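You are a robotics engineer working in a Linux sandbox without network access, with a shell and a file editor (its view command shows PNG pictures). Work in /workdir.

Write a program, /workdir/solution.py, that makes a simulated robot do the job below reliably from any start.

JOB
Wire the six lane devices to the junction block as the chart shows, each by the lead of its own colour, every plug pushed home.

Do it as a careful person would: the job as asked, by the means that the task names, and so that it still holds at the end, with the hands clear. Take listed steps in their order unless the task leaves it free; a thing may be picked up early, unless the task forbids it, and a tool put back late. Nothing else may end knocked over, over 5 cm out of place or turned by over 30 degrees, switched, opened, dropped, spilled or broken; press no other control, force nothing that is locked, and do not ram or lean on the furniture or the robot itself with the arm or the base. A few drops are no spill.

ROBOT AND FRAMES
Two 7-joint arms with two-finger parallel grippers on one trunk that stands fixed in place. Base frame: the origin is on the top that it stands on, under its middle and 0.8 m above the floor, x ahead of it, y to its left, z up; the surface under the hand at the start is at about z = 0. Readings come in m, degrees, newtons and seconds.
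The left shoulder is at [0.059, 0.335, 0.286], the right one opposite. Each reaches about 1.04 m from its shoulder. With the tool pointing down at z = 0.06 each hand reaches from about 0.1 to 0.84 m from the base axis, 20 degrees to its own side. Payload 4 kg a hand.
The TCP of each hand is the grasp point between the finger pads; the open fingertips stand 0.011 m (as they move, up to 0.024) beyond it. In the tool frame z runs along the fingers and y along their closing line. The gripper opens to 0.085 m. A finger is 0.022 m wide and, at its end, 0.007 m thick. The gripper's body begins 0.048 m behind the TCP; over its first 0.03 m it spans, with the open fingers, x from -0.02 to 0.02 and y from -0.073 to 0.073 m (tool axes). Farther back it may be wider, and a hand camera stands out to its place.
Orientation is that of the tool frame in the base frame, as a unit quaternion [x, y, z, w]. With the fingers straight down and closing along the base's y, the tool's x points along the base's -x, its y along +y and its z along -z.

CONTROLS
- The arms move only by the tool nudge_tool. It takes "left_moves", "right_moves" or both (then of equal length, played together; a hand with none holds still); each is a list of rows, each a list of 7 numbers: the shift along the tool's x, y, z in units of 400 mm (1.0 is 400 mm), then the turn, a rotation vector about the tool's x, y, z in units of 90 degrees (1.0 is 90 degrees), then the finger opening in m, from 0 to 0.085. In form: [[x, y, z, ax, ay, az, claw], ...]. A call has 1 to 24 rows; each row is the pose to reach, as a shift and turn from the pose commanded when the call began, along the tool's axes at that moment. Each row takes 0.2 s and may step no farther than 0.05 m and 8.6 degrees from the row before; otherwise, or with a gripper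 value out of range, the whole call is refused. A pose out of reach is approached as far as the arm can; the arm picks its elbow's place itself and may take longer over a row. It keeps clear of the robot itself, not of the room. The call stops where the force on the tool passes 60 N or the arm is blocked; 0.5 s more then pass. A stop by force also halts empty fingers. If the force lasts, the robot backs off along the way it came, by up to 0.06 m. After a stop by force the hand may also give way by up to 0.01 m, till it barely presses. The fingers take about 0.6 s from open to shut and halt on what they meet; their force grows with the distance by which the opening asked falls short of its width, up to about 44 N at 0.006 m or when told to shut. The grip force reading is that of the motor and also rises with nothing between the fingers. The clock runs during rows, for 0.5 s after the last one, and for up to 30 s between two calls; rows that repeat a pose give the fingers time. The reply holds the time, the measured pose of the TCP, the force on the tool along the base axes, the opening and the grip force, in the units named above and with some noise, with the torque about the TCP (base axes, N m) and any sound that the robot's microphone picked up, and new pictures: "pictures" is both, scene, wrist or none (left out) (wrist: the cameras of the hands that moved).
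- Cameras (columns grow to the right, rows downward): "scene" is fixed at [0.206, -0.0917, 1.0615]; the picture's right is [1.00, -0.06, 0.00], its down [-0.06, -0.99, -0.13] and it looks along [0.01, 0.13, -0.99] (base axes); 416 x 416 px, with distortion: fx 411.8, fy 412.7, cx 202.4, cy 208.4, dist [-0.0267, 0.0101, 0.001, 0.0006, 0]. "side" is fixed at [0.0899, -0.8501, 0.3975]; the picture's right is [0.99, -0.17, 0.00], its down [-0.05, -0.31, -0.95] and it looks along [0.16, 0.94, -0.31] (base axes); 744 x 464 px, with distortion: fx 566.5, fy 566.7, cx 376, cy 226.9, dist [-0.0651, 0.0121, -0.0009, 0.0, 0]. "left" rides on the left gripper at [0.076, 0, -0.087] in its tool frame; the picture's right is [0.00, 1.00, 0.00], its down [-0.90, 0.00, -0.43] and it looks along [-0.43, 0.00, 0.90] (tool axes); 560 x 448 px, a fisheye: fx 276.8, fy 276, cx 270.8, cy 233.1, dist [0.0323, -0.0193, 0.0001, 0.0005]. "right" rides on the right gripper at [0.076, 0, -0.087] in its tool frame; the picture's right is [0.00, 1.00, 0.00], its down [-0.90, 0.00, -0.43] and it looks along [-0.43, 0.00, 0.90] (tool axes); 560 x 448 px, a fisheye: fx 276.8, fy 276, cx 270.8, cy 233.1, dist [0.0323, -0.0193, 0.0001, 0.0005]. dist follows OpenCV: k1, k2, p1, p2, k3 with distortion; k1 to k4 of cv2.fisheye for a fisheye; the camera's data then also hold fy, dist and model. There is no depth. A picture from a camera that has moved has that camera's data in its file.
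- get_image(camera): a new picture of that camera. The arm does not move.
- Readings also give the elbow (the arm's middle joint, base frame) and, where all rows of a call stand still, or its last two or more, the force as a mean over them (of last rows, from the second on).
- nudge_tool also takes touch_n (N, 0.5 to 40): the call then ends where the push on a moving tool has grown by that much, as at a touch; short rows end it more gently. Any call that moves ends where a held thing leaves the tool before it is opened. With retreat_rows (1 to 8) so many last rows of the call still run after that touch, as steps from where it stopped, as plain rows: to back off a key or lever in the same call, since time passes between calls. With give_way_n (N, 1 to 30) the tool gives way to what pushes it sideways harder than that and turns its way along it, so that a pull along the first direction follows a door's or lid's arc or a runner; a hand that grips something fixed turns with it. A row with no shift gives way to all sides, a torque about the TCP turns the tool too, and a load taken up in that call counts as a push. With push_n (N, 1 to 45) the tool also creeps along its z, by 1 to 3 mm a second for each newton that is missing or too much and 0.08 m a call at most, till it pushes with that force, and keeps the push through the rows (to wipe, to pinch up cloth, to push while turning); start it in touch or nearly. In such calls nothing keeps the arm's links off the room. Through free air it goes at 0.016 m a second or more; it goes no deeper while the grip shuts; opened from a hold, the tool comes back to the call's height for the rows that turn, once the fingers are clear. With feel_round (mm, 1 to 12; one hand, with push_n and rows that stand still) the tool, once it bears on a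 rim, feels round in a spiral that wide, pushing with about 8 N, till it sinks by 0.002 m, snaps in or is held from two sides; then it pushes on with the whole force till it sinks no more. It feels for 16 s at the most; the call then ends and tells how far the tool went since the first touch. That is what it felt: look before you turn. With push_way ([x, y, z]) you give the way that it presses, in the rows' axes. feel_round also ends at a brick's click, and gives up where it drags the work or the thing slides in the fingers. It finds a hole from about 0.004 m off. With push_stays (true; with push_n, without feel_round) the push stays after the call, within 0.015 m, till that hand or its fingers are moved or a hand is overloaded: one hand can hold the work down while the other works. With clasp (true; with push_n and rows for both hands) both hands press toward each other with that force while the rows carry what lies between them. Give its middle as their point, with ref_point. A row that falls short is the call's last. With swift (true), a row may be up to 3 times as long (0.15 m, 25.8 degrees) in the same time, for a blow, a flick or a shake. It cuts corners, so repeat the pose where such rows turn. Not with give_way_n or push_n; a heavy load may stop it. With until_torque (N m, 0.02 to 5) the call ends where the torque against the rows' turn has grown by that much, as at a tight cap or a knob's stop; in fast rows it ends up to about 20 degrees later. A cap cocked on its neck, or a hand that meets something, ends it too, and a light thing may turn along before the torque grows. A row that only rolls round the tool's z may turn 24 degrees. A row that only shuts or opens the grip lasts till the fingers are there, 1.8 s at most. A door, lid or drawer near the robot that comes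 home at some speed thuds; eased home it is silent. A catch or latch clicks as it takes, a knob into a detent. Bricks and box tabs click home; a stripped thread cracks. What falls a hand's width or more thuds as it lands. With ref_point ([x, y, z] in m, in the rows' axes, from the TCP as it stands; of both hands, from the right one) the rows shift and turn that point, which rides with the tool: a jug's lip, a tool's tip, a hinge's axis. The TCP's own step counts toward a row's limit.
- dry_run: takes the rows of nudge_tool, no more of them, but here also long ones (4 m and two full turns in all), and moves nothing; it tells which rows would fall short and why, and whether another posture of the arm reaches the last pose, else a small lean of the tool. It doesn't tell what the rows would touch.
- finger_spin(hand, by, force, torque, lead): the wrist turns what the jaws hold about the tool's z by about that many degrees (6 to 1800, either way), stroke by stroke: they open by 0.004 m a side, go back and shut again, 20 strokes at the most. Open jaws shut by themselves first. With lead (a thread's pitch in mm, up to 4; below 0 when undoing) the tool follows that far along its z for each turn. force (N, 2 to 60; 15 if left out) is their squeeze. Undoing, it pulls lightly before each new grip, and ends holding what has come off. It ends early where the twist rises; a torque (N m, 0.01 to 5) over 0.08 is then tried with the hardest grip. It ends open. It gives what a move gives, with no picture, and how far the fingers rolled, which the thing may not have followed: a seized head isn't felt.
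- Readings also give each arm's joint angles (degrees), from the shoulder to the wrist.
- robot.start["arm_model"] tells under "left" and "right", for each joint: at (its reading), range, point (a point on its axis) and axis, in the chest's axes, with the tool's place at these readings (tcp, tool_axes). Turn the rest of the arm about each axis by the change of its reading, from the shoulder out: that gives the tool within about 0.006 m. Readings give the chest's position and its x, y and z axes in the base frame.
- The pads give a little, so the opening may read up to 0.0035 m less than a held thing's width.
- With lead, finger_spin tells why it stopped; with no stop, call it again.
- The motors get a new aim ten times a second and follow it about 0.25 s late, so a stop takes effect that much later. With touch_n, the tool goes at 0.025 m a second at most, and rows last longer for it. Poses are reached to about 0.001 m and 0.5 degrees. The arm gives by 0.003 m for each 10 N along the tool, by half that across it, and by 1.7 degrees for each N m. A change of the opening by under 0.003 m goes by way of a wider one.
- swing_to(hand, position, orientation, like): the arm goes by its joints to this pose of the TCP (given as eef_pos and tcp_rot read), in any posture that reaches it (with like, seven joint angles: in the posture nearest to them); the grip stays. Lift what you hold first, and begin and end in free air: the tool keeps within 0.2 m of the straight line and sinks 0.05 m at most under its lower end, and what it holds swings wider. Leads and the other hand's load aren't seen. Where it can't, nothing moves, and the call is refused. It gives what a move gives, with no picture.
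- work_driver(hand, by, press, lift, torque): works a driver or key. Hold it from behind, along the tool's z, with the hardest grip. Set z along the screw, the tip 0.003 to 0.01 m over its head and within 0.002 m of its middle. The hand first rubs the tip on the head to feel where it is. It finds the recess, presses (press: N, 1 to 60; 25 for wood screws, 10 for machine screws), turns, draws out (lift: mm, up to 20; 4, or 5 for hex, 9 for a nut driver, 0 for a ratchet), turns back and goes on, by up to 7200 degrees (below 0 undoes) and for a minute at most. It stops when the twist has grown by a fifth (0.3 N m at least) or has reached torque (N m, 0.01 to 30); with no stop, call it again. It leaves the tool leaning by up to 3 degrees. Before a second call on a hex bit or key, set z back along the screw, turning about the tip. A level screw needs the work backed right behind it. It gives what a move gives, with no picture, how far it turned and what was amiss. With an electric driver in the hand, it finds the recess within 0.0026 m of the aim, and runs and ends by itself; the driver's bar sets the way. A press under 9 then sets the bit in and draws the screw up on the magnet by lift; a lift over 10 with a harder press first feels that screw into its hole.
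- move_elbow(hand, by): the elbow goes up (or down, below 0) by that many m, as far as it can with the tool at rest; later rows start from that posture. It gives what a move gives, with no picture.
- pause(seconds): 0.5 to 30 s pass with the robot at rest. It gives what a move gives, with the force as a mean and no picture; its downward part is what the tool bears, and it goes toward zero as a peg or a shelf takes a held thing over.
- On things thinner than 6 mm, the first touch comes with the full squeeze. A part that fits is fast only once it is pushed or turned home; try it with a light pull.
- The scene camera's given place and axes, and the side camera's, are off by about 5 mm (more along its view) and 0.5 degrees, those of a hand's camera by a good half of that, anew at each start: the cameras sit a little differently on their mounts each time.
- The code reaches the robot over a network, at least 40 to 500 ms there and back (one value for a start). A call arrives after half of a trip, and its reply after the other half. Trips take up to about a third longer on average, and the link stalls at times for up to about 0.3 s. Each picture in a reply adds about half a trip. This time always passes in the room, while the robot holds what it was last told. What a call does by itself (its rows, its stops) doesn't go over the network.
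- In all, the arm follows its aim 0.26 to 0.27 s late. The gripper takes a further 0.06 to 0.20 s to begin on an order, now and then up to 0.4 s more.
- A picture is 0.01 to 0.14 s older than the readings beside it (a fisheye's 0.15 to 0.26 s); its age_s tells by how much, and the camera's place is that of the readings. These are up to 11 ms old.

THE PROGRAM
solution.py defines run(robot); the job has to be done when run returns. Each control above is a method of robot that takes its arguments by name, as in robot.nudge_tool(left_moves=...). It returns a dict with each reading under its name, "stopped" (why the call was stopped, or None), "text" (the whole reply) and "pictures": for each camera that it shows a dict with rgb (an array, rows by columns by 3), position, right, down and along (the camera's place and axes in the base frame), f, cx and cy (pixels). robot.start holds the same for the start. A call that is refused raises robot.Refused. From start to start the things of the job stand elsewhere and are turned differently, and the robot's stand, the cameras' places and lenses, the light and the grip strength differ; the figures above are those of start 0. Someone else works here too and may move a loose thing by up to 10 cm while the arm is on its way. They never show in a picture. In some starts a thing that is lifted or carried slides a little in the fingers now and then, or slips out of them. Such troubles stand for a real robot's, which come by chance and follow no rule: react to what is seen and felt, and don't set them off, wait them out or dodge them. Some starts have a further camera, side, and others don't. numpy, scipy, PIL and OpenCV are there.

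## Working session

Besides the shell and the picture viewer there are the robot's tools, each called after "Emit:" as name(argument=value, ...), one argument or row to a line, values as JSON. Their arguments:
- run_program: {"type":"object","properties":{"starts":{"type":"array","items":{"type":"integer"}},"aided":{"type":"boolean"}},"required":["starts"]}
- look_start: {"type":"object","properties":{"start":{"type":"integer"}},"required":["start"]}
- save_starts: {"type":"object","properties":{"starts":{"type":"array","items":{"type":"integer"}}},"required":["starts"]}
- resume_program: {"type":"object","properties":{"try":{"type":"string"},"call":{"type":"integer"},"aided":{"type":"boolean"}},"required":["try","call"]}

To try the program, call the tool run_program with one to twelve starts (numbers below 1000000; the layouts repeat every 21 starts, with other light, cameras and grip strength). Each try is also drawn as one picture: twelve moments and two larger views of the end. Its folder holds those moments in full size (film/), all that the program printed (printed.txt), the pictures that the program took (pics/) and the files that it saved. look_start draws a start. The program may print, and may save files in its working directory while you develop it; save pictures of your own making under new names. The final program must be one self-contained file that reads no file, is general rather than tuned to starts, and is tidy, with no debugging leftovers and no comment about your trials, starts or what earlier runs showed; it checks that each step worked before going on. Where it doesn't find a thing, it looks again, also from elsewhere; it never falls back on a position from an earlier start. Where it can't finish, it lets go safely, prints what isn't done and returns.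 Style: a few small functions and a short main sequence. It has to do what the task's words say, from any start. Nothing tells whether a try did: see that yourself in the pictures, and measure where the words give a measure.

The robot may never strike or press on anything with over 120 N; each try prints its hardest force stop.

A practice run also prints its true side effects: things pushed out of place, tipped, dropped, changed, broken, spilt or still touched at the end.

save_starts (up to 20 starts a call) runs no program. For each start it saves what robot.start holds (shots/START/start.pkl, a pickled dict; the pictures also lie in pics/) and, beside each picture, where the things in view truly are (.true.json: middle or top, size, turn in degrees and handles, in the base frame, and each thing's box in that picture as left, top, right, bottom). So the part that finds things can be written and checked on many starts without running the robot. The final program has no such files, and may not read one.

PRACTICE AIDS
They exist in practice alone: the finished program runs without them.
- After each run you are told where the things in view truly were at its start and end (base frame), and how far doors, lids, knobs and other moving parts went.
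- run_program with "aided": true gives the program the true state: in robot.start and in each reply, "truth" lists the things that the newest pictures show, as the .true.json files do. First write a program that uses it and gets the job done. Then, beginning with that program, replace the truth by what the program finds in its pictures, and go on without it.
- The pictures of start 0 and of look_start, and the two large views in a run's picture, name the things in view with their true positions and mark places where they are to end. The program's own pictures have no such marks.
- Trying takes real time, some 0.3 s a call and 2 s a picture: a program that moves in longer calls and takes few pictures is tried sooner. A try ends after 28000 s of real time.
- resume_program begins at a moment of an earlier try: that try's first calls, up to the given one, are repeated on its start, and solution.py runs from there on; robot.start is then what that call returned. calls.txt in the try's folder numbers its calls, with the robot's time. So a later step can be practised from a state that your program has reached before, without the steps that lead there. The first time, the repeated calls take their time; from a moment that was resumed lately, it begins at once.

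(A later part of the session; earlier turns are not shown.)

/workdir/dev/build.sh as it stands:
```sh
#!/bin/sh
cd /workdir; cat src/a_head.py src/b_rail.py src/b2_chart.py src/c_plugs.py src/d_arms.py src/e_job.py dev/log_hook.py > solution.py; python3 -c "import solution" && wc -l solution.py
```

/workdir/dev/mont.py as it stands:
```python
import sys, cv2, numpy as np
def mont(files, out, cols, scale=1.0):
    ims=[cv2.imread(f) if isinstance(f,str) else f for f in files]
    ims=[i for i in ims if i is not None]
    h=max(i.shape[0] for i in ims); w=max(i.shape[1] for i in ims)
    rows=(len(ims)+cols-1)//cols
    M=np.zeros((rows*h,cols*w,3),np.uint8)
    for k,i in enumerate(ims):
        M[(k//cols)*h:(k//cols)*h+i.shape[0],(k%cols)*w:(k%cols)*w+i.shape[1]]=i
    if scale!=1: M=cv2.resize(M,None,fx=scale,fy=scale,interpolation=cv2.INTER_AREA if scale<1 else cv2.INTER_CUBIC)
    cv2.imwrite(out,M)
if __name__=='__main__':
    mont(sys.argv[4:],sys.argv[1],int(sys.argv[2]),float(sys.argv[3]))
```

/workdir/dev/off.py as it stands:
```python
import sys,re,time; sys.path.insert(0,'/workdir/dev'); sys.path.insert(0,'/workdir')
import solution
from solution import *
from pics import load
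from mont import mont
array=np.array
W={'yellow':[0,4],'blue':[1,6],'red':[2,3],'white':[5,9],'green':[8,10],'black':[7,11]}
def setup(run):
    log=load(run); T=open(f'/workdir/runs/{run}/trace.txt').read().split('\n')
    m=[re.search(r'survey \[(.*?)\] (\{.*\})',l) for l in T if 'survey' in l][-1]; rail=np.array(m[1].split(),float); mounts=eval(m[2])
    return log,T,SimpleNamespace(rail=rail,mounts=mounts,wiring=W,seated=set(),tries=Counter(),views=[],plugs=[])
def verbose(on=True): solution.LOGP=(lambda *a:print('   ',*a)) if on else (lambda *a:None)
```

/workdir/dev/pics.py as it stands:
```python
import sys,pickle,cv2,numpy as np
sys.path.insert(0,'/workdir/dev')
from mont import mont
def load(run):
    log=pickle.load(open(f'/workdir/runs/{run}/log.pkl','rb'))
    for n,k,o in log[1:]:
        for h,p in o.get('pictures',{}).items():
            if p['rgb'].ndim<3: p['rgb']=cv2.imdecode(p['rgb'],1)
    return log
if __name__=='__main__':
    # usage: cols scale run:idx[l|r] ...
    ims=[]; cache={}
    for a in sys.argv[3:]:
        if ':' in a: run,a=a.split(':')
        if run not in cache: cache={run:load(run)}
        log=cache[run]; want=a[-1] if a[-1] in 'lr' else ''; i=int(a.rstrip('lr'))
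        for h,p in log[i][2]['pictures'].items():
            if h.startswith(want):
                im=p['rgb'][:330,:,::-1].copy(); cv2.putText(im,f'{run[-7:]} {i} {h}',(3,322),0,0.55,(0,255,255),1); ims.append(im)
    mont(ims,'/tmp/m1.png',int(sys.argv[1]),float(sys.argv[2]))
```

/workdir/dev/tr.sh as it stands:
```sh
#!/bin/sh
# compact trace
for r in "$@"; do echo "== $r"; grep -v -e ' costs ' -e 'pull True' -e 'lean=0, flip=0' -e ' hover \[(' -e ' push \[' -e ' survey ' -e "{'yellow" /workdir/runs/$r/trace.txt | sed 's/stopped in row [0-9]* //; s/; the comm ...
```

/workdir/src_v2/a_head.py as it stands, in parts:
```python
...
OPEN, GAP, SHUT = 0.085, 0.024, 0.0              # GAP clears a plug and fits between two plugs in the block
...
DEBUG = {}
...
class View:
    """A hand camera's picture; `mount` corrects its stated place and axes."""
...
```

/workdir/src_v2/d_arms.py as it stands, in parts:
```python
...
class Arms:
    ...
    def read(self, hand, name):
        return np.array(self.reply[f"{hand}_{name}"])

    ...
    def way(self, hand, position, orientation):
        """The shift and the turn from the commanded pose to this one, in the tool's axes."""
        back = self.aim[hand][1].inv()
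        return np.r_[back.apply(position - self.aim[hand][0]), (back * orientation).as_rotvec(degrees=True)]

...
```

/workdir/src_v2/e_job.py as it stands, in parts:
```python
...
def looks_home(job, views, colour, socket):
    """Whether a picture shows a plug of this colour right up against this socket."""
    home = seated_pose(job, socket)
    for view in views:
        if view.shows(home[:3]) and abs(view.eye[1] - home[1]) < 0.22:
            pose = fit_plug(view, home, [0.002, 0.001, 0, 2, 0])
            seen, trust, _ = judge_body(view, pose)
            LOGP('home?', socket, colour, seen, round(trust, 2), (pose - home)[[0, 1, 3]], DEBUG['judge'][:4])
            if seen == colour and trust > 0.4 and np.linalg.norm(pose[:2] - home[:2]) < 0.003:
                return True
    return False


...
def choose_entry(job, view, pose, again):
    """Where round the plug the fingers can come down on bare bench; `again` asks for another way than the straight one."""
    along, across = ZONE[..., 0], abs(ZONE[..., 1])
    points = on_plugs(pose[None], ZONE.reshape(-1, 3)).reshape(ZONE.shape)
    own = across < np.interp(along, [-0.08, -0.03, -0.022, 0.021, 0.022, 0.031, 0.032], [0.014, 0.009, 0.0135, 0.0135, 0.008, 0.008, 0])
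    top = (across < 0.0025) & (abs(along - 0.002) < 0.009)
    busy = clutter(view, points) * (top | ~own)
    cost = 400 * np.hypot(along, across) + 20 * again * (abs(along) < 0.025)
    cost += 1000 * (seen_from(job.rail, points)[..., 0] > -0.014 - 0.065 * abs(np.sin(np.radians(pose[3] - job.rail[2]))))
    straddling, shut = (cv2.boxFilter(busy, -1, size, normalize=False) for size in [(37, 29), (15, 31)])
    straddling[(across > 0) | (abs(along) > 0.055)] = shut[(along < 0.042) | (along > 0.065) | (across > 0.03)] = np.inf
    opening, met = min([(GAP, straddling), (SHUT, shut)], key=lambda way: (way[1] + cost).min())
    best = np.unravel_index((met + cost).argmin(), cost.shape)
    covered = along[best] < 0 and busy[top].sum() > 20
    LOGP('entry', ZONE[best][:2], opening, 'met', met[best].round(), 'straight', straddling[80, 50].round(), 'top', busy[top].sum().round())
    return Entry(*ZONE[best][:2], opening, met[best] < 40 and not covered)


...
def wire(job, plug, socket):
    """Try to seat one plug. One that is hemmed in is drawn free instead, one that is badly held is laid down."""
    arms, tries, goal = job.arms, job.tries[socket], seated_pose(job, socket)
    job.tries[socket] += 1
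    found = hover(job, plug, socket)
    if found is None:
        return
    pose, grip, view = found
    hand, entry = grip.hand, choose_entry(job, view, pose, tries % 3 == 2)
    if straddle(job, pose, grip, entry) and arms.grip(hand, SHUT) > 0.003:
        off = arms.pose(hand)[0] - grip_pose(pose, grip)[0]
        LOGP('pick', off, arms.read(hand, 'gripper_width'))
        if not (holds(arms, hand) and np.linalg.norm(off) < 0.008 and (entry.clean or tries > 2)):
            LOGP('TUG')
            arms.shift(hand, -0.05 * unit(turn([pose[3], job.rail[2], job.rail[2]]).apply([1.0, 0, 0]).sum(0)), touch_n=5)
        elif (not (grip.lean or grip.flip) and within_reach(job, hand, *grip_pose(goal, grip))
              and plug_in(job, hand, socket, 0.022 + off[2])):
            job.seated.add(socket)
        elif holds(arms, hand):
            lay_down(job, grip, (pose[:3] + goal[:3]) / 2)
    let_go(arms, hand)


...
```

View /workdir/runs/010_start46/film.png

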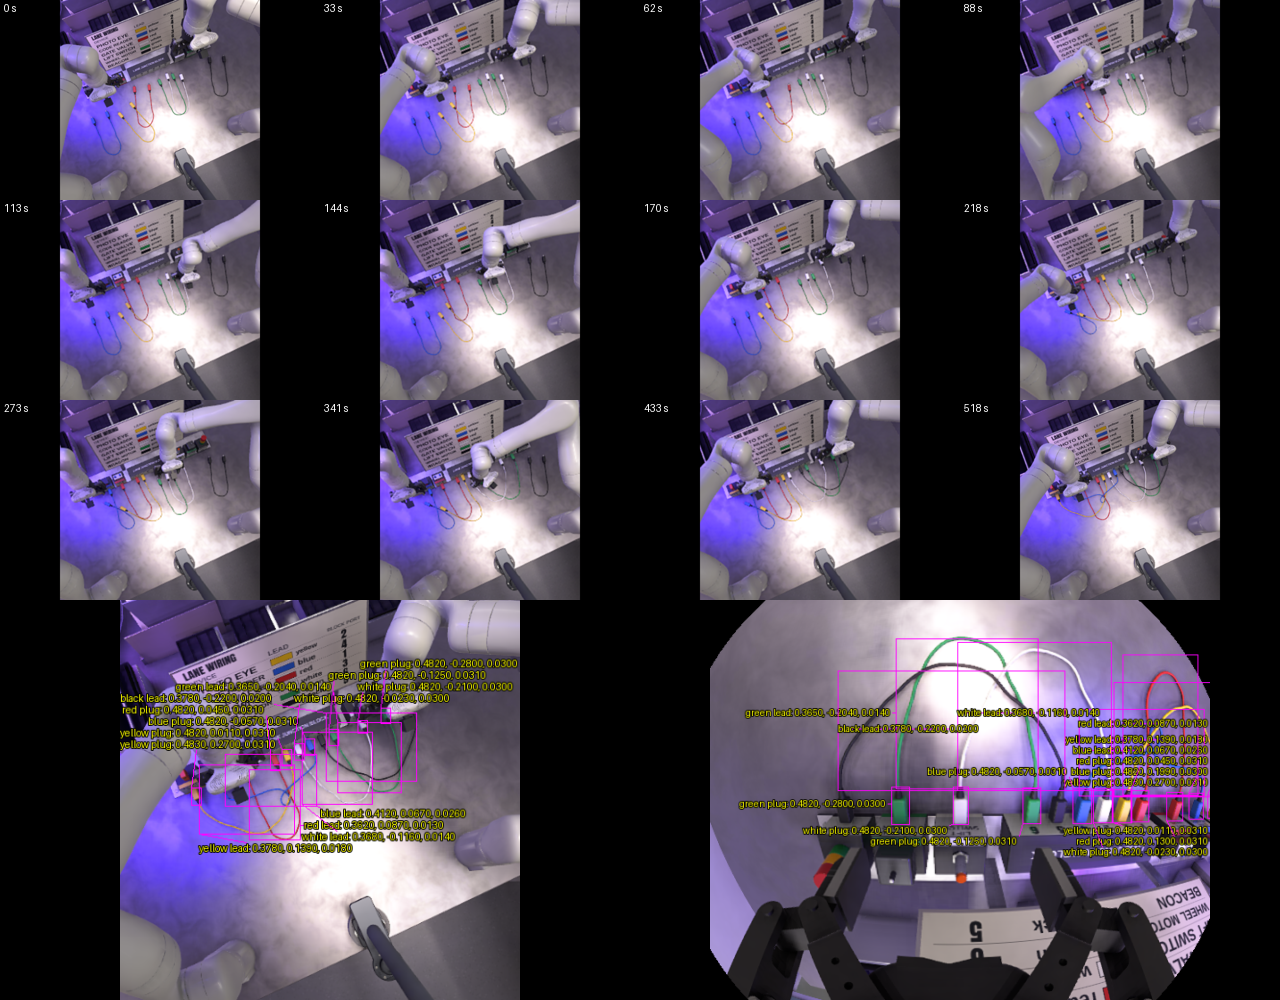

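```bash
cd /workdir && dev/tr.sh 010_start42 | grep -v -e "home? .* 0\.[5-8][0-9]* \[" ; python3 dev/pics.py 3 0.8 010_start46:58 66 74 109 118l 121; python3 - <<'E'
import sys; sys.path.insert(0,'/workdir/dev')
from pics import *
log=load('010_start46')
np.set_printoptions(precision=4,suppress=True)
for i in [59,60,67,68,110,111,112,113,114,115]:
    n,k,o=log[i]; h='right' if i<100 else 'left'
    print(i,n,o[h+'_eef_pos'],o[h+'_ft_force'],o[h+'_torque'],o[h+'_gripper_width'])
E
```

```text
== 010_start42
[1 3s] rail 10.72559 [ 0.4   -0.041  0.   ]
[10 33s] plugs gre(297,-129,16)82 red(314,7,-27)80 yel(272,191,-7)80 bla(344,-249,-2)79 red(351,77,-29)79 yel(256,111,-10)78 gre(277,-52,15)78 whi(276,-193,-14)77 whi(253,-285,-5)75 bla(350,-329,4)73 blu(324,242,-24)71 blu(355,315
[10 33s] >>> red 2
[13 42s] entry [0. 0.] 0.024 met 0.0 straight 0.0 top 0.0
[16 48s] pick [ 0.0009  0.0005 -0.0001] 0.0162
[25 63s] plugs gre(297,-129,16)81 yel(273,190,-7)80 red(314,7,-27)80 yel(256,112,-7)79 bla(344,-248,-2)79 gre(277,-52,13)78 whi(277,-193,-12)77 blu(324,240,-31)75 whi(252,-285,-5)75 bla(350,-329,4)73 blu(355,315,-24)69
[25 63s] >>> red 3
[28 72s] entry [0. 0.] 0.024 met 0.0 straight 0.0 top 0.0
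[32 78s] pick [-0.0003  0.0012 -0.0004] 0.016
[41 93s] plugs gre(297,-130,15)81 yel(273,191,-7)80 yel(257,112,-10)79 bla(344,-249,-2)79 gre(277,-52,14)78 whi(277,-193,-13)77 whi(253,-285,-4)76 blu(324,237,-39)75 bla(350,-329,4)73 blu(355,315,-25)68
[41 93s] >>> yellow 4
[44 101s] entry [0.021 0.   ] 0.024 met 0.0 straight 65.0 top 0.0
[48 107s] pick [ 0.0005  0.0012 -0.0002] 0.016
[58 124s] plugs gre(296,-130,16)81 yel(281,193,40)78 bla(343,-249,-3)78 gre(277,-52,15)78 whi(277,-193,-13)77 whi(252,-285,-4)74 bla(350,-329,3)73 blu(324,242,-24)71 blu(355,315,-25)69
[58 124s] >>> white 5
[61 131s] entry [0. 0.] 0.024 met 0.0 straight 0.0 top 0.0
[65 137s] pick [ 0.0006 -0.0016 -0.0012] 0.0161
[75 154s] plugs gre(297,-129,15)82 bla(344,-248,-3)77 yel(279,193,33)77 bla(350,-329,3)73 whi(259,-277,-61)72 blu(324,242,-24)70 gre(276,-53,11)70 blu(355,315,-24)69
[75 154s] >>> white 9
[76 154s] grip Grip(hand='right', lean=-24, flip=0)
[78 163s] entry [0. 0.] 0.024 met 0.0 straight 0.0 top 0.0
[81 168s] pick [-0.0009 -0.0006  0.0006] 0.0159
[81 168s] lay down [ 0.327  -0.2038  0.0314]
[86 177s] MISS
[87 179s] plugs bla(344,-249,-2)79 gre(297,-129,15)79 whi(325,-208,-34)78 yel(279,193,33)77 bla(350,-329,3)73 gre(276,-52,15)72 blu(324,242,-23)71 blu(355,315,-24)69
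[87 179s] >>> white 9
[90 186s] entry [0. 0.] 0.024 met 0.0 straight 0.0 top 0.0
[93 192s] pick [-0.0006  0.0007  0.0008] 0.0161
[102 207s] plugs gre(297,-129,15)81 bla(344,-249,-3)79 yel(279,193,33)77 gre(277,-52,13)77 bla(350,-329,3)72 blu(324,242,-24)70 blu(355,315,-24)69
[102 207s] >>> black 11
[105 214s] entry [0. 0.] 0.024 met 0.0 straight 0.0 top 0.0
[108 220s] pick [-0.0006  0.      0.0001] 0.0162
[117 242s] plugs gre(297,-128,16)82 bla(344,-248,-2)78 yel(279,193,33)78 gre(277,-51,12)77 blu(324,242,-23)71 blu(355,315,-25)69
[117 242s] >>> black 7
[120 250s] entry [0. 0.] 0.024 met 0.0 straight 0.0 top 0.0
[123 255s] pick [ 0.001  -0.0003 -0.0001] 0.016
[132 271s] plugs gre(297,-129,16)78 gre(277,-52,13)77 yel(279,193,33)77 blu(324,242,-24)70 blu(355,315,-24)68
[132 271s] >>> green 10
[135 278s] entry [0.043 0.   ] 0.0 met 0.0 straight 60.0 top 0.0
[141 288s] pick [-0.0001  0.0006 -0.0002] 0.0161
[151 304s] plugs yel(279,193,33)78 gre(279,-49,30)77 blu(324,242,-23)71 blu(355,315,-24)69
[151 304s] >>> green 8
[154 312s] entry [-0.02  0.  ] 0.024 met 6.0 straight 49.0 top 0.0
[158 319s] pick [ 0.0002 -0.0003  0.    ] 0.0159
[167 334s] plugs yel(281,191,39)77 blu(324,242,-23)71 blu(356,315,-26)68
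[167 334s] >>> blue 6
[170 345s] entry [0. 0.] 0.024 met 0.0 straight 0.0 top 0.0
[173 351s] pick [ 0.0013  0.0011 -0.0003] 0.0162
[182 368s] plugs yel(294,186,44)78 blu(335,272,55)69
[182 368s] >>> blue 1
[185 378s] entry [-0.004  0.   ] 0.024 met 0.0 straight 0.0 top 0.0
[189 384s] pick [-0.0007 -0.0005 -0.0006] 0.0162
[198 400s] plugs yel(296,187,43)77
[198 400s] >>> yellow 0
[201 408s] entry [0.043 0.001] 0.0 met 0.0 straight 52.0 top 0.0
[207 418s] pick [-0.0008  0.0006  0.0004] 0.0161
[216 434s] home? 7 black blue 0.46 [-0.0003 -0.0011  3.864 ] (np.float64(0.6963295936584473), np.float64(0.5511465456508141), np.float32(1.5883139), np.float32(0.25781107))
[226 454s] FELT 7 True
[227 456s] END 12 13
59 nudge_tool [0.4407, -0.1114, 0.0646] [-0.3, 0.2, 0.4] [0.03, 0.02, -0.02] 0.0243
60 nudge_tool [0.4415, -0.1103, 0.0338] [-0.7, 0.4, 1.4] [-0.01, 0.0, -0.01] 0.0243
67 nudge_tool [0.4409, -0.1123, 0.0653] [0.2, -0.2, -0.2] [0.03, 0.0, -0.03] 0.0243
68 nudge_tool [0.4412, -0.1111, 0.0339] [-0.4, 0.0, 1.5] [-0.01, 0.02, -0.04] 0.0243
110 nudge_tool [0.3623, 0.2469, 0.0652] [-0.9, 0.1, 0.5] [0.03, 0.01, 0.03] 0.0
111 nudge_tool [0.3614, 0.2475, 0.0296] [0.6, -0.4, 0.7] [-0.03, 0.03, 0.01] 0.0
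112 nudge_tool [0.3829, 0.2283, 0.0298] [-0.1, -0.3, -0.4] [-0.02, 0.05, -0.02] 0.0
113 nudge_tool [0.3827, 0.2286, 0.0297] [-0.1, 0.3, 0.5] [0.0, 0.01, 0.01] 0.024
114 nudge_tool [0.3525, 0.197, 0.0303] [0.3, 0.3, -0.1] [0.0, -0.01, 0.0] 0.024
115 nudge_tool [0.3526, 0.1972, 0.0304] [-0.1, -0.2, -1.0] [0.0, -0.04, -0.03] 0.0001
```

View /tmp/m1.png

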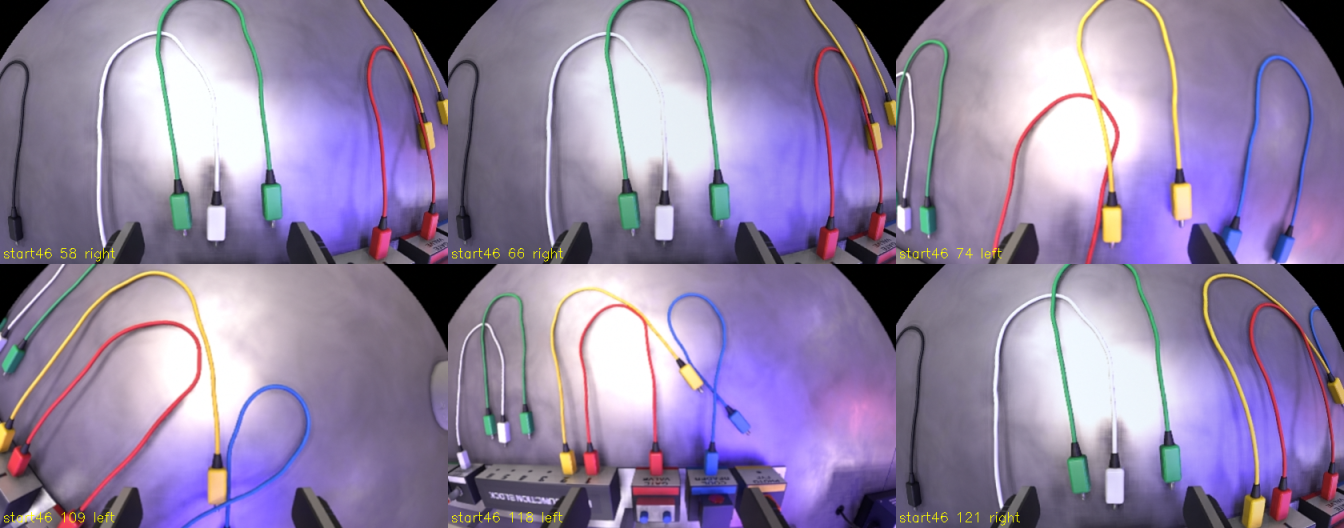

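```bash
cd /workdir && python3 - <<'E'
p='src/e_job.py'; s=open(p).read()
s=s.replace("""    opening, met = min([(GAP, straddling), (SHUT, shut)], key=lambda way: (way[1] + cost).min())
    best = np.unravel_index((met + cost).argmin(), cost.shape)
""","""    cost += 0.3 * cv2.boxFilter(busy, -1, (47, 27), normalize=False)
    opening, met = min([(GAP, straddling), (SHUT, shut)], key=lambda way: (way[1] + cost).min())
    best = np.unravel_index((met + cost).argmin(), cost.shape)
""")
s=s.replace("choose_entry(job, view, pose, tries % 3 == 2)","choose_entry(job, view, pose, tries % 2)")
s=s.replace("DEBUG['judge'][:4])","np.array(DEBUG['judge'][:4]).round(2))")
open(p,'w').write(s)
E
sh dev/build.sh; cat > dev/ent.py <<'E'
import sys; sys.path.insert(0,'/workdir/dev')
from off import *
def hovers(run):
    log,T,job=setup(run)
    for l in T:
        m=re.match(r'\[(\d+) \d+s\] hover (\[\(.*)',l)
        if m:
            i=int(m[1]); pose=np.array(max(eval(m[2],{'np':np}),key=lambda p:p[1])[0]); (h,p),=log[i][2]['pictures'].items()
            yield i,View(p,job.mounts[h]),pose,job
if __name__=='__main__':
  for run in sys.argv[1:]:
    for i,v,pose,job in hovers(run):
        print(i,[tuple(np.round(choose_entry(job,v,pose,a),3).tolist()) for a in (0,1)])
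E
python3 dev/ent.py 010_start46
```

```text
840 solution.py
13 [(0.0, 0.0, 0.024, 1.0), (-0.025, 0.0, 0.024, 1.0)]
28 [(0.0, 0.0, 0.024, 1.0), (-0.025, 0.0, 0.024, 1.0)]
43 [(0.0, 0.0, 0.024, 1.0), (-0.025, 0.0, 0.024, 1.0)]
58 [(0.023, 0.0, 0.024, 1.0), (0.026, 0.0, 0.024, 1.0)]
66 [(0.023, 0.0, 0.024, 1.0), (0.026, 0.0, 0.024, 1.0)]
74 [(0.043, 0.01, 0.0, 1.0), (0.043, 0.01, 0.0, 1.0)]
93 [(0.0, 0.0, 0.024, 1.0), (-0.025, 0.0, 0.024, 1.0)]
109 [(-0.01, 0.0, 0.024, 1.0), (-0.01, 0.0, 0.024, 1.0)]
121 [(0.024, 0.0, 0.024, 1.0), (0.026, 0.0, 0.024, 1.0)]
138 [(0.0, 0.0, 0.024, 1.0), (-0.025, 0.0, 0.024, 1.0)]
153 [(0.0, 0.0, 0.024, 1.0), (-0.025, 0.0, 0.024, 1.0)]
168 [(0.0, 0.0, 0.024, 1.0), (-0.025, 0.0, 0.024, 1.0)]
183 [(0.0, 0.0, 0.024, 1.0), (-0.025, 0.0, 0.024, 1.0)]
198 [(0.0, 0.0, 0.024, 1.0), (0.0, 0.0, 0.024, 1.0)]
214 [(0.0, 0.0, 0.024, 1.0), (-0.025, 0.0, 0.024, 1.0)]
```

Emit:
run_program(
  starts=[43,44,45,47,48,49,50,51,52,53],
)

```text
start 43: the program ran to its end; ended at 457 s after 202 calls; force stops 0; side effects: none; picture: runs/011_start43/film.png
truly, at the start (base frame, m): yellow lead middle [0.23, 0.188, 0.003]; yellow plug middle [0.348, 0.238, 0.008], turned -85.0 degrees; yellow plug middle [0.355, 0.158, 0.008], turned -85.0 degrees; blue lead middle [0.28, 0.338, 0.003]; blue plug middle [0.405, 0.366, 0.008], turned -96.0 degrees; blue plug middle [0.397, 0.286, 0.008], turned -96.0 degrees; red lead middle [0.209, 0.077, 0.003]; red plug middle [0.335, 0.102, 0.008], turned -97.0 degrees; red plug middle [0.325, 0.023, 0.008], turned -97.0 degrees; white lead middle [0.2, -0.216, 0.003]; white plug middle [0.307, -0.145, 0.008], turned -74.0 degrees; white plug middle [0.328, -0.222, 0.008], turned -74.0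 degrees; green lead middle [0.286, -0.082, 0.003]; green plug middle [0.408, -0.04, 0.008], turned -89.0 degrees; green plug middle [0.409, -0.12, 0.008], turned -89.0 degrees; black lead middle [0.243, -0.407, 0.003]
truly, at the end (base frame, m): yellow lead middle [0.329, 0.188, 0.017]; yellow plug middle [0.432, 0.32, 0.031], turned -90.0 degrees; yellow plug middle [0.433, 0.06, 0.03], turned -89.0 degrees; blue lead middle [0.327, 0.115, 0.019]; blue plug middle [0.432, 0.248, 0.03], turned -85.0 degrees; blue plug middle [0.432, -0.007, 0.031], turned -90.0 degrees; red lead middle [0.312, 0.142, 0.014]; red plug middle [0.432, 0.18, 0.031], turned -90.0 degrees; red plug middle [0.432, 0.095, 0.031], turned -90.0 degrees; white lead middle [0.318, -0.067, 0.014]; white plug middle [0.432, 0.027, 0.031], turned -89.0 degrees; white plug middle [0.432, -0.16, 0.031], turned -90.0 degrees; green lead middle [0.315, -0.152, 0.015]; green plug middle [0.432, -0.075, 0.031], turned -90.0 degrees; green plug middle [0.432, -0.23, 0.031], turned -90.0 degrees; black lead middle [0.328, -0.17, 0.02]
END 12 12
real time 783 cpu 126

start 44: the program ran to its end; ended at 764 s after 274 calls; force stops 0; side effects: none; picture: runs/011_start44/film.png
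truly, at the start (base frame, m): yellow lead middle [0.146, 0.186, 0.005]; yellow plug middle [0.276, 0.183, 0.008], turned -108.0 degrees; yellow plug middle [0.247, 0.109, 0.008], turned -110.0 degrees; blue lead middle [0.156, 0.238, 0.003]; blue plug middle [0.263, 0.307, 0.008], turned -77.0 degrees; blue plug middle [0.286, 0.23, 0.008], turned -74.0 degrees; red lead middle [0.15, -0.019, 0.003]; red plug middle [0.278, -0.021, 0.008], turned -109.0 degrees; red plug middle [0.252, -0.096, 0.008], turned -109.0 degrees; white lead middle [0.109, -0.187, 0.003]; white plug middle [0.236, -0.168, 0.008], turned -99.0 degrees; white plug middle [0.223, -0.246, 0.008], turned -99.0 degrees; green lead middle [0.224, -0.134, 0.006]; green plug middle [0.335, -0.081, 0.008], turned -79.0 degrees; green plug middle [0.35, -0.16, 0.008], turned -79.0 degrees; black lead middle [0.217, -0.349, 0.003]
truly, at the end (base frame, m): yellow lead middle [0.278, 0.122, 0.011]; yellow plug middle [0.382, 0.27, 0.031], turned -90.0 degrees; yellow plug middle [0.363, -0.02, 0.008], turned -110.0 degrees; blue lead middle [0.245, 0.045, 0.017]; blue plug middle [0.383, -0.057, 0.03], turned -91.0 degrees; blue plug middle [0.282, 0.214, 0.008], turned 151.0 degrees; red lead middle [0.264, 0.068, 0.019]; red plug middle [0.382, 0.13, 0.031], turned -90.0 degrees; red plug middle [0.382, 0.044, 0.031], turned -89.0 degrees; white lead middle [0.267, -0.118, 0.015]; white plug middle [0.382, -0.023, 0.029], turned -89.0 degrees; white plug middle [0.382, -0.21, 0.031], turned -90.0 degrees; green lead middle [0.231, -0.154, 0.009]; green plug middle [0.202, 0.053, 0.008], turned -1.0 degrees; green plug middle [0.382, -0.28, 0.03], turned -91.0 degrees; black lead middle [0.277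, -0.221, 0.025]
END 9 17
real time 1205 cpu 254

start 45: the program ran to its end; ended at 539 s after 198 calls; force stops 0; side effects: none; picture: runs/011_start45/film.png
truly, at the start (base frame, m): yellow lead middle [0.166, 0.122, 0.003]; yellow plug middle [0.281, 0.179, 0.008], turned -82.0 degrees; yellow plug middle [0.292, 0.099, 0.008], turned -82.0 degrees; blue lead middle [0.207, 0.362, 0.003]; blue plug middle [0.335, 0.35, 0.008], turned -113.0 degrees; blue plug middle [0.303, 0.277, 0.008], turned -113.0 degrees; red lead middle [0.198, 0.009, 0.003]; red plug middle [0.315, 0.062, 0.008], turned -84.0 degrees; red plug middle [0.324, -0.018, 0.008], turned -84.0 degrees; white lead middle [0.22, -0.259, 0.004]; white plug middle [0.332, -0.184, 0.008], turned -75.0 degrees; white plug middle [0.342, -0.266, 0.009], turned -70.0 degrees; green lead middle [0.199, -0.093, 0.003]; green plug middle [0.324, -0.061, 0.008], turned -94.0 degrees; green plug middle [0.318, -0.141, 0.008], turned -94.0 degrees; black lead middle [0.221, -0.286, 0.005]
truly, at the end (base frame, m): yellow lead middle [0.279, 0.14, 0.016]; yellow plug middle [0.382, 0.27, 0.031], turned -90.0 degrees; yellow plug middle [0.382, 0.011, 0.031], turned -91.0 degrees; blue lead middle [0.278, 0.064, 0.018]; blue plug middle [0.382, 0.199, 0.03], turned -87.0 degrees; blue plug middle [0.383, -0.057, 0.03], turned -90.0 degrees; red lead middle [0.262, 0.089, 0.014]; red plug middle [0.382, 0.13, 0.031], turned -90.0 degrees; red plug middle [0.382, 0.045, 0.031], turned -90.0 degrees; white lead middle [0.271, -0.138, 0.016]; white plug middle [0.38, -0.022, 0.03], turned -92.0 degrees; white plug middle [0.382, -0.21, 0.03], turned -90.0 degrees; green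 lead middle [0.269, -0.182, 0.015]; green plug middle [0.382, -0.126, 0.03], turned -89.0 degrees; green plug middle [0.382, -0.28, 0.031], turned -91.0 degrees; black lead middle [0.278, -0.221, 0.02]
END 12 12
real time 836 cpu 133

start 47: the program ran to its end; ended at 655 s after 270 calls; force stops 0; side effects: none; picture: runs/011_start47/film.png
truly, at the start (base frame, m): yellow lead middle [0.171, 0.057, 0.003]; yellow plug middle [0.299, 0.043, 0.008], turned -114.0 degrees; yellow plug middle [0.266, -0.03, 0.008], turned -114.0 degrees; blue lead middle [0.196, 0.189, 0.003]; blue plug middle [0.304, 0.258, 0.008], turned -75.0 degrees; blue plug middle [0.324, 0.181, 0.008], turned -75.0 degrees; red lead middle [0.278, 0.007, 0.007]; red plug middle [0.391, 0.058, 0.008], turned -81.0 degrees; red plug middle [0.403, -0.021, 0.008], turned -81.0 degrees; white lead middle [0.122, -0.188, 0.003]; white plug middle [0.245, -0.151, 0.008], turned -91.0 degrees; white plug middle [0.244, -0.231, 0.008], turned -91.0 degrees; green lead middle [0.272, -0.146, 0.003]; green plug middle [0.399, -0.099, 0.008], turned -99.0 degrees; green plug middle [0.387, -0.178, 0.008], turned -99.0 degrees; black lead middle [0.278, -0.302, 0.003]
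truly, at the end (base frame, m): yellow lead middle [0.337, 0.079, 0.017]; yellow plug middle [0.432, 0.22, 0.03], turned -89.0 degrees; yellow plug middle [0.432, -0.038, 0.03], turned -92.0 degrees; blue lead middle [0.33, 0.026, 0.014]; blue plug middle [0.433, 0.15, 0.031], turned -90.0 degrees; blue plug middle [0.432, -0.108, 0.029], turned -89.0 degrees; red lead middle [0.315, 0.048, 0.013]; red plug middle [0.432, 0.08, 0.031], turned -90.0 degrees; red plug middle [0.432, -0.005, 0.03], turned -92.0 degrees; white lead middle [0.278, -0.103, 0.008]; white plug middle [0.432, -0.076, 0.03], turned -84.0 degrees; white plug middle [0.301, -0.253, 0.008], turned -154.0 degrees; green lead middle [0.316, -0.267, 0.017]; green plug middle [0.432, -0.176, 0.03], turned -88.0 degrees; green plug middle [0.432, -0.33, 0.03], turned -91.0 degrees; black lead middle [0.397, -0.21, 0.03]
END 11 19
real time 1100 cpu 216

start 48: the program ran to its end; ended at 466 s after 209 calls; force stops 0; side effects: none; picture: runs/011_start48/film.png
truly, at the start (base frame, m): yellow lead middle [0.142, 0.041, 0.003]; yellow plug middle [0.253, 0.105, 0.008], turned -78.0 degrees; yellow plug middle [0.27, 0.026, 0.008], turned -78.0 degrees; blue lead middle [0.263, 0.196, 0.003]; blue plug middle [0.348, 0.292, 0.008], turned -60.0 degrees; blue plug middle [0.388, 0.222, 0.008], turned -60.0 degrees; red lead middle [0.195, -0.062, 0.003]; red plug middle [0.318, -0.03, 0.008], turned -93.0 degrees; red plug middle [0.315, -0.11, 0.008], turned -94.0 degrees; white lead middle [0.231, -0.228, 0.003]; white plug middle [0.355, -0.195, 0.008], turned -93.0 degrees; white plug middle [0.351, -0.275, 0.008], turned -93.0 degrees; green lead middle [0.226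, -0.098, 0.004]; green plug middle [0.352, -0.068, 0.008], turned -95.0 degrees; green plug middle [0.345, -0.148, 0.008], turned -95.0 degrees; black lead middle [0.256, -0.374, 0.003]
truly, at the end (base frame, m): yellow lead middle [0.337, 0.128, 0.016]; yellow plug middle [0.432, 0.27, 0.031], turned -89.0 degrees; yellow plug middle [0.433, 0.011, 0.03], turned -89.0 degrees; blue lead middle [0.328, 0.078, 0.018]; blue plug middle [0.432, 0.2, 0.031], turned -90.0 degrees; blue plug middle [0.432, -0.056, 0.03], turned -93.0 degrees; red lead middle [0.34, 0.029, 0.016]; red plug middle [0.433, 0.13, 0.03], turned -90.0 degrees; red plug middle [0.432, 0.044, 0.031], turned -88.0 degrees; white lead middle [0.318, -0.117, 0.014]; white plug middle [0.432, -0.023, 0.031], turned -89.0 degrees; white plug middle [0.432, -0.21, 0.031], turned -90.0 degrees; green lead middle [0.349, -0.146, 0.019]; green plug middle [0.432, -0.126, 0.03], turned -88.0 degrees; green plug middle [0.432, -0.279, 0.03], turned -92.0 degrees; black lead middle [0.329, -0.22, 0.017]
END 12 12
real time 814 cpu 131

start 49: the program ran to its end; ended at 584 s after 214 calls; force stops 0; side effects: none; picture: runs/011_start49/film.png
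truly, at the start (base frame, m): yellow lead middle [0.173, 0.166, 0.003]; yellow plug middle [0.288, 0.222, 0.008], turned -82.0 degrees; yellow plug middle [0.3, 0.143, 0.008], turned -82.0 degrees; blue lead middle [0.272, 0.28, 0.003]; blue plug middle [0.364, 0.37, 0.008], turned -64.0 degrees; blue plug middle [0.399, 0.298, 0.008], turned -64.0 degrees; red lead middle [0.194, -0.01, 0.004]; red plug middle [0.315, 0.034, 0.008], turned -87.0 degrees; red plug middle [0.318, -0.046, 0.008], turned -89.0 degrees; white lead middle [0.248, -0.209, 0.003]; white plug middle [0.355, -0.137, 0.008], turned -74.0 degrees; white plug middle [0.377, -0.214, 0.008], turned -74.0 degrees; green lead middle [0.266, -0.069, 0.003]; green plug middle [0.377, -0.005, 0.008], turned -81.0 degrees; green plug middle [0.393, -0.083, 0.008], turned -80.0 degrees; black lead middle [0.209, -0.336, 0.003]
truly, at the end (base frame, m): yellow lead middle [0.402, 0.193, 0.027]; yellow plug middle [0.432, 0.319, 0.031], turned -89.0 degrees; yellow plug middle [0.432, 0.062, 0.03], turned -92.0 degrees; blue lead middle [0.328, 0.122, 0.018]; blue plug middle [0.432, 0.25, 0.029], turned -90.0 degrees; blue plug middle [0.432, -0.007, 0.031], turned -91.0 degrees; red lead middle [0.31, 0.133, 0.015]; red plug middle [0.43, 0.179, 0.031], turned -87.0 degrees; red plug middle [0.432, 0.095, 0.031], turned -90.0 degrees; white lead middle [0.318, -0.069, 0.015]; white plug middle [0.432, 0.027, 0.031], turned -90.0 degrees; white plug middle [0.432, -0.16, 0.03], turned -90.0 degrees; green lead middle [0.315, -0.151, 0.014]; green plug middle [0.432, -0.076, 0.03], turned -88.0 degrees; green plug middle [0.432, -0.23, 0.031], turned -90.0 degrees; black lead middle [0.328, -0.171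, 0.019]
END 12 13
real time 896 cpu 140

start 50: the program ran to its end; ended at 718 s after 243 calls; force stops 0; side effects: none; picture: runs/011_start50/film.png
truly, at the start (base frame, m): yellow lead middle [0.176, 0.02, 0.003]; yellow plug middle [0.302, 0.05, 0.008], turned -95.0 degrees; yellow plug middle [0.294, -0.029, 0.008], turned -94.0 degrees; blue lead middle [0.106, 0.107, 0.003]; blue plug middle [0.204, 0.187, 0.008], turned -66.0 degrees; blue plug middle [0.235, 0.113, 0.008], turned -72.0 degrees; red lead middle [0.206, -0.026, 0.004]; red plug middle [0.328, 0.013, 0.008], turned -90.0 degrees; red plug middle [0.328, -0.068, 0.008], turned -90.0 degrees; white lead middle [0.099, -0.141, 0.003]; white plug middle [0.227, -0.154, 0.008], turned -114.0 degrees; white plug middle [0.194, -0.227, 0.008], turned -114.0 degrees; green lead middle [0.208, -0.247, 0.003]; green plug middle [0.312, -0.171, 0.008], turned -72.0 degrees; green plug middle [0.337, -0.247, 0.008], turned -72.0 degrees; black lead middle [0.229, -0.473, 0.003]
truly, at the end (base frame, m): yellow lead middle [0.282, 0.079, 0.017]; yellow plug middle [0.382, 0.22, 0.031], turned -90.0 degrees; yellow plug middle [0.383, -0.038, 0.03], turned -92.0 degrees; blue lead middle [0.278, 0.034, 0.02]; blue plug middle [0.382, 0.15, 0.031], turned -90.0 degrees; blue plug middle [0.382, -0.106, 0.03], turned -94.0 degrees; red lead middle [0.262, 0.042, 0.014]; red plug middle [0.382, 0.08, 0.031], turned -90.0 degrees; red plug middle [0.382, -0.005, 0.031], turned -90.0 degrees; white lead middle [0.268, -0.165, 0.015]; white plug middle [0.382, -0.073, 0.03], turned -90.0 degrees; white plug middle [0.382, -0.26, 0.031], turned -90.0 degrees; green lead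 middle [0.265, -0.254, 0.013]; green plug middle [0.382, -0.177, 0.03], turned -86.0 degrees; green plug middle [0.382, -0.33, 0.03], turned -90.0 degrees; black lead middle [0.278, -0.271, 0.02]
END 12 16
real time 1071 cpu 201

start 51: the program ran to its end; ended at 543 s after 206 calls; force stops 0; side effects: none; picture: runs/011_start51/film.png
truly, at the start (base frame, m): yellow lead middle [0.203, 0.157, 0.006]; yellow plug middle [0.326, 0.194, 0.009], turned -86.0 degrees; yellow plug middle [0.323, 0.116, 0.008], turned -95.0 degrees; blue lead middle [0.258, 0.219, 0.005]; blue plug middle [0.334, 0.324, 0.008], turned -53.0 degrees; blue plug middle [0.38, 0.259, 0.008], turned -57.0 degrees; red lead middle [0.27, 0.147, 0.003]; red plug middle [0.4, 0.136, 0.008], turned -112.0 degrees; red plug middle [0.366, 0.064, 0.008], turned -113.0 degrees; white lead middle [0.19, -0.235, 0.003]; white plug middle [0.311, -0.193, 0.008], turned -89.0 degrees; white plug middle [0.313, -0.273, 0.008], turned -89.0 degrees; green lead middle [0.22, 0.002, 0.003]; green plug middle [0.348, 0.007, 0.008], turned -106.0 degrees; green plug middle [0.326, -0.07, 0.008], turned -106.0 degrees; black lead middle [0.229, -0.345, 0.003]
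truly, at the end (base frame, m): yellow lead middle [0.329, 0.138, 0.018]; yellow plug middle [0.432, 0.27, 0.031], turned -90.0 degrees; yellow plug middle [0.432, 0.011, 0.031], turned -89.0 degrees; blue lead middle [0.328, 0.072, 0.02]; blue plug middle [0.432, 0.2, 0.031], turned -90.0 degrees; blue plug middle [0.432, -0.057, 0.031], turned -90.0 degrees; red lead middle [0.313, 0.097, 0.014]; red plug middle [0.432, 0.13, 0.031], turned -90.0 degrees; red plug middle [0.432, 0.045, 0.031], turned -90.0 degrees; white lead middle [0.322, -0.139, 0.015]; white plug middle [0.432, -0.024, 0.031], turned -89.0 degrees; white plug middle [0.432, -0.21, 0.031], turned -90.0 degrees; green lead middle [0.319, -0.181, 0.015]; green plug middle [0.432, -0.125, 0.029], turned -91.0 degrees; green plug middle [0.432, -0.28, 0.031], turned -90.0 degrees; black lead middle [0.328, -0.221, 0.02]
END 12 12
real time 829 cpu 123

start 52: the program ran to its end; ended at 894 s after 279 calls; force stops 0; side effects: none; picture: runs/011_start52/film.png
truly, at the start (base frame, m): yellow lead middle [0.229, 0.122, 0.004]; yellow plug middle [0.358, 0.127, 0.008], turned -104.0 degrees; yellow plug middle [0.334, 0.051, 0.008], turned -107.0 degrees; blue lead middle [0.308, 0.135, 0.003]; blue plug middle [0.41, 0.207, 0.008], turned -81.0 degrees; blue plug middle [0.441, 0.129, 0.008], turned -73.0 degrees; red lead middle [0.326, -0.018, 0.003]; red plug middle [0.448, 0.022, 0.008], turned -90.0 degrees; red plug middle [0.448, -0.058, 0.008], turned -90.0 degrees; white lead middle [0.291, -0.29, 0.003]; white plug middle [0.409, -0.239, 0.008], turned -85.0 degrees; white plug middle [0.417, -0.318, 0.008], turned -85.0 degrees; green lead middle [0.266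, -0.15, 0.003]; green plug middle [0.389, -0.114, 0.008], turned -92.0 degrees; green plug middle [0.387, -0.194, 0.008], turned -92.0 degrees; black lead middle [0.273, -0.452, 0.003]
truly, at the end (base frame, m): yellow lead middle [0.386, 0.078, 0.02]; yellow plug middle [0.482, 0.219, 0.031], turned -88.0 degrees; yellow plug middle [0.482, -0.039, 0.03], turned -90.0 degrees; blue lead middle [0.405, 0.058, 0.029]; blue plug middle [0.482, 0.15, 0.031], turned -90.0 degrees; blue plug middle [0.482, -0.105, 0.03], turned -94.0 degrees; red lead middle [0.363, 0.04, 0.013]; red plug middle [0.482, 0.08, 0.03], turned -90.0 degrees; red plug middle [0.482, -0.004, 0.03], turned -92.0 degrees; white lead middle [0.376, -0.196, 0.016]; white plug middle [0.482, -0.073, 0.03], turned -89.0 degrees; white plug middle [0.483, -0.26, 0.03], turned -89.0 degrees; green lead middle [0.334, -0.236, 0.009]; green plug middle [0.393, -0.112, 0.008], turned -72.0 degrees; green plug middle [0.482, -0.33, 0.031], turned -91.0 degrees; black lead middle [0.378, -0.271, 0.019]
END 11 19
real time 1457 cpu 417

start 53: the program ran to its end; ended at 506 s after 208 calls; force stops 0; side effects: none; picture: runs/011_start53/film.png
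truly, at the start (base frame, m): yellow lead middle [0.31, 0.158, 0.003]; yellow plug middle [0.443, 0.182, 0.008], turned -112.0 degrees; yellow plug middle [0.413, 0.108, 0.008], turned -112.0 degrees; blue lead middle [0.229, 0.224, 0.003]; blue plug middle [0.335, 0.296, 0.008], turned -74.0 degrees; blue plug middle [0.358, 0.219, 0.008], turned -74.0 degrees; red lead middle [0.26, 0.021, 0.003]; red plug middle [0.382, 0.065, 0.008], turned -88.0 degrees; red plug middle [0.383, -0.015, 0.008], turned -88.0 degrees; white lead middle [0.287, -0.218, 0.003]; white plug middle [0.41, -0.183, 0.008], turned -92.0 degrees; white plug middle [0.407, -0.263, 0.008], turned -92.0 degrees; green lead middle [0.332, -0.075, 0.003]; green plug middle [0.457, -0.036, 0.008], turned -91.0 degrees; green plug middle [0.452, -0.115, 0.008], turned -89.0 degrees; black lead middle [0.306, -0.349, 0.003]
truly, at the end (base frame, m): yellow lead middle [0.381, 0.13, 0.017]; yellow plug middle [0.482, 0.27, 0.031], turned -90.0 degrees; yellow plug middle [0.482, 0.011, 0.03], turned -89.0 degrees; blue lead middle [0.378, 0.071, 0.019]; blue plug middle [0.482, 0.2, 0.031], turned -90.0 degrees; blue plug middle [0.482, -0.057, 0.031], turned -91.0 degrees; red lead middle [0.363, 0.096, 0.013]; red plug middle [0.482, 0.13, 0.031], turned -91.0 degrees; red plug middle [0.482, 0.045, 0.031], turned -90.0 degrees; white lead middle [0.368, -0.118, 0.015]; white plug middle [0.482, -0.023, 0.031], turned -90.0 degrees; white plug middle [0.482, -0.21, 0.03], turned -90.0 degrees; green lead middle [0.365, -0.2, 0.014]; green plug middle [0.482, -0.125, 0.031], turned -90.0 degrees; green plug middle [0.482, -0.28, 0.031], turned -90.0 degrees; black lead middle [0.378, -0.221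, 0.02]
END 12 12
real time 840 cpu 140
```

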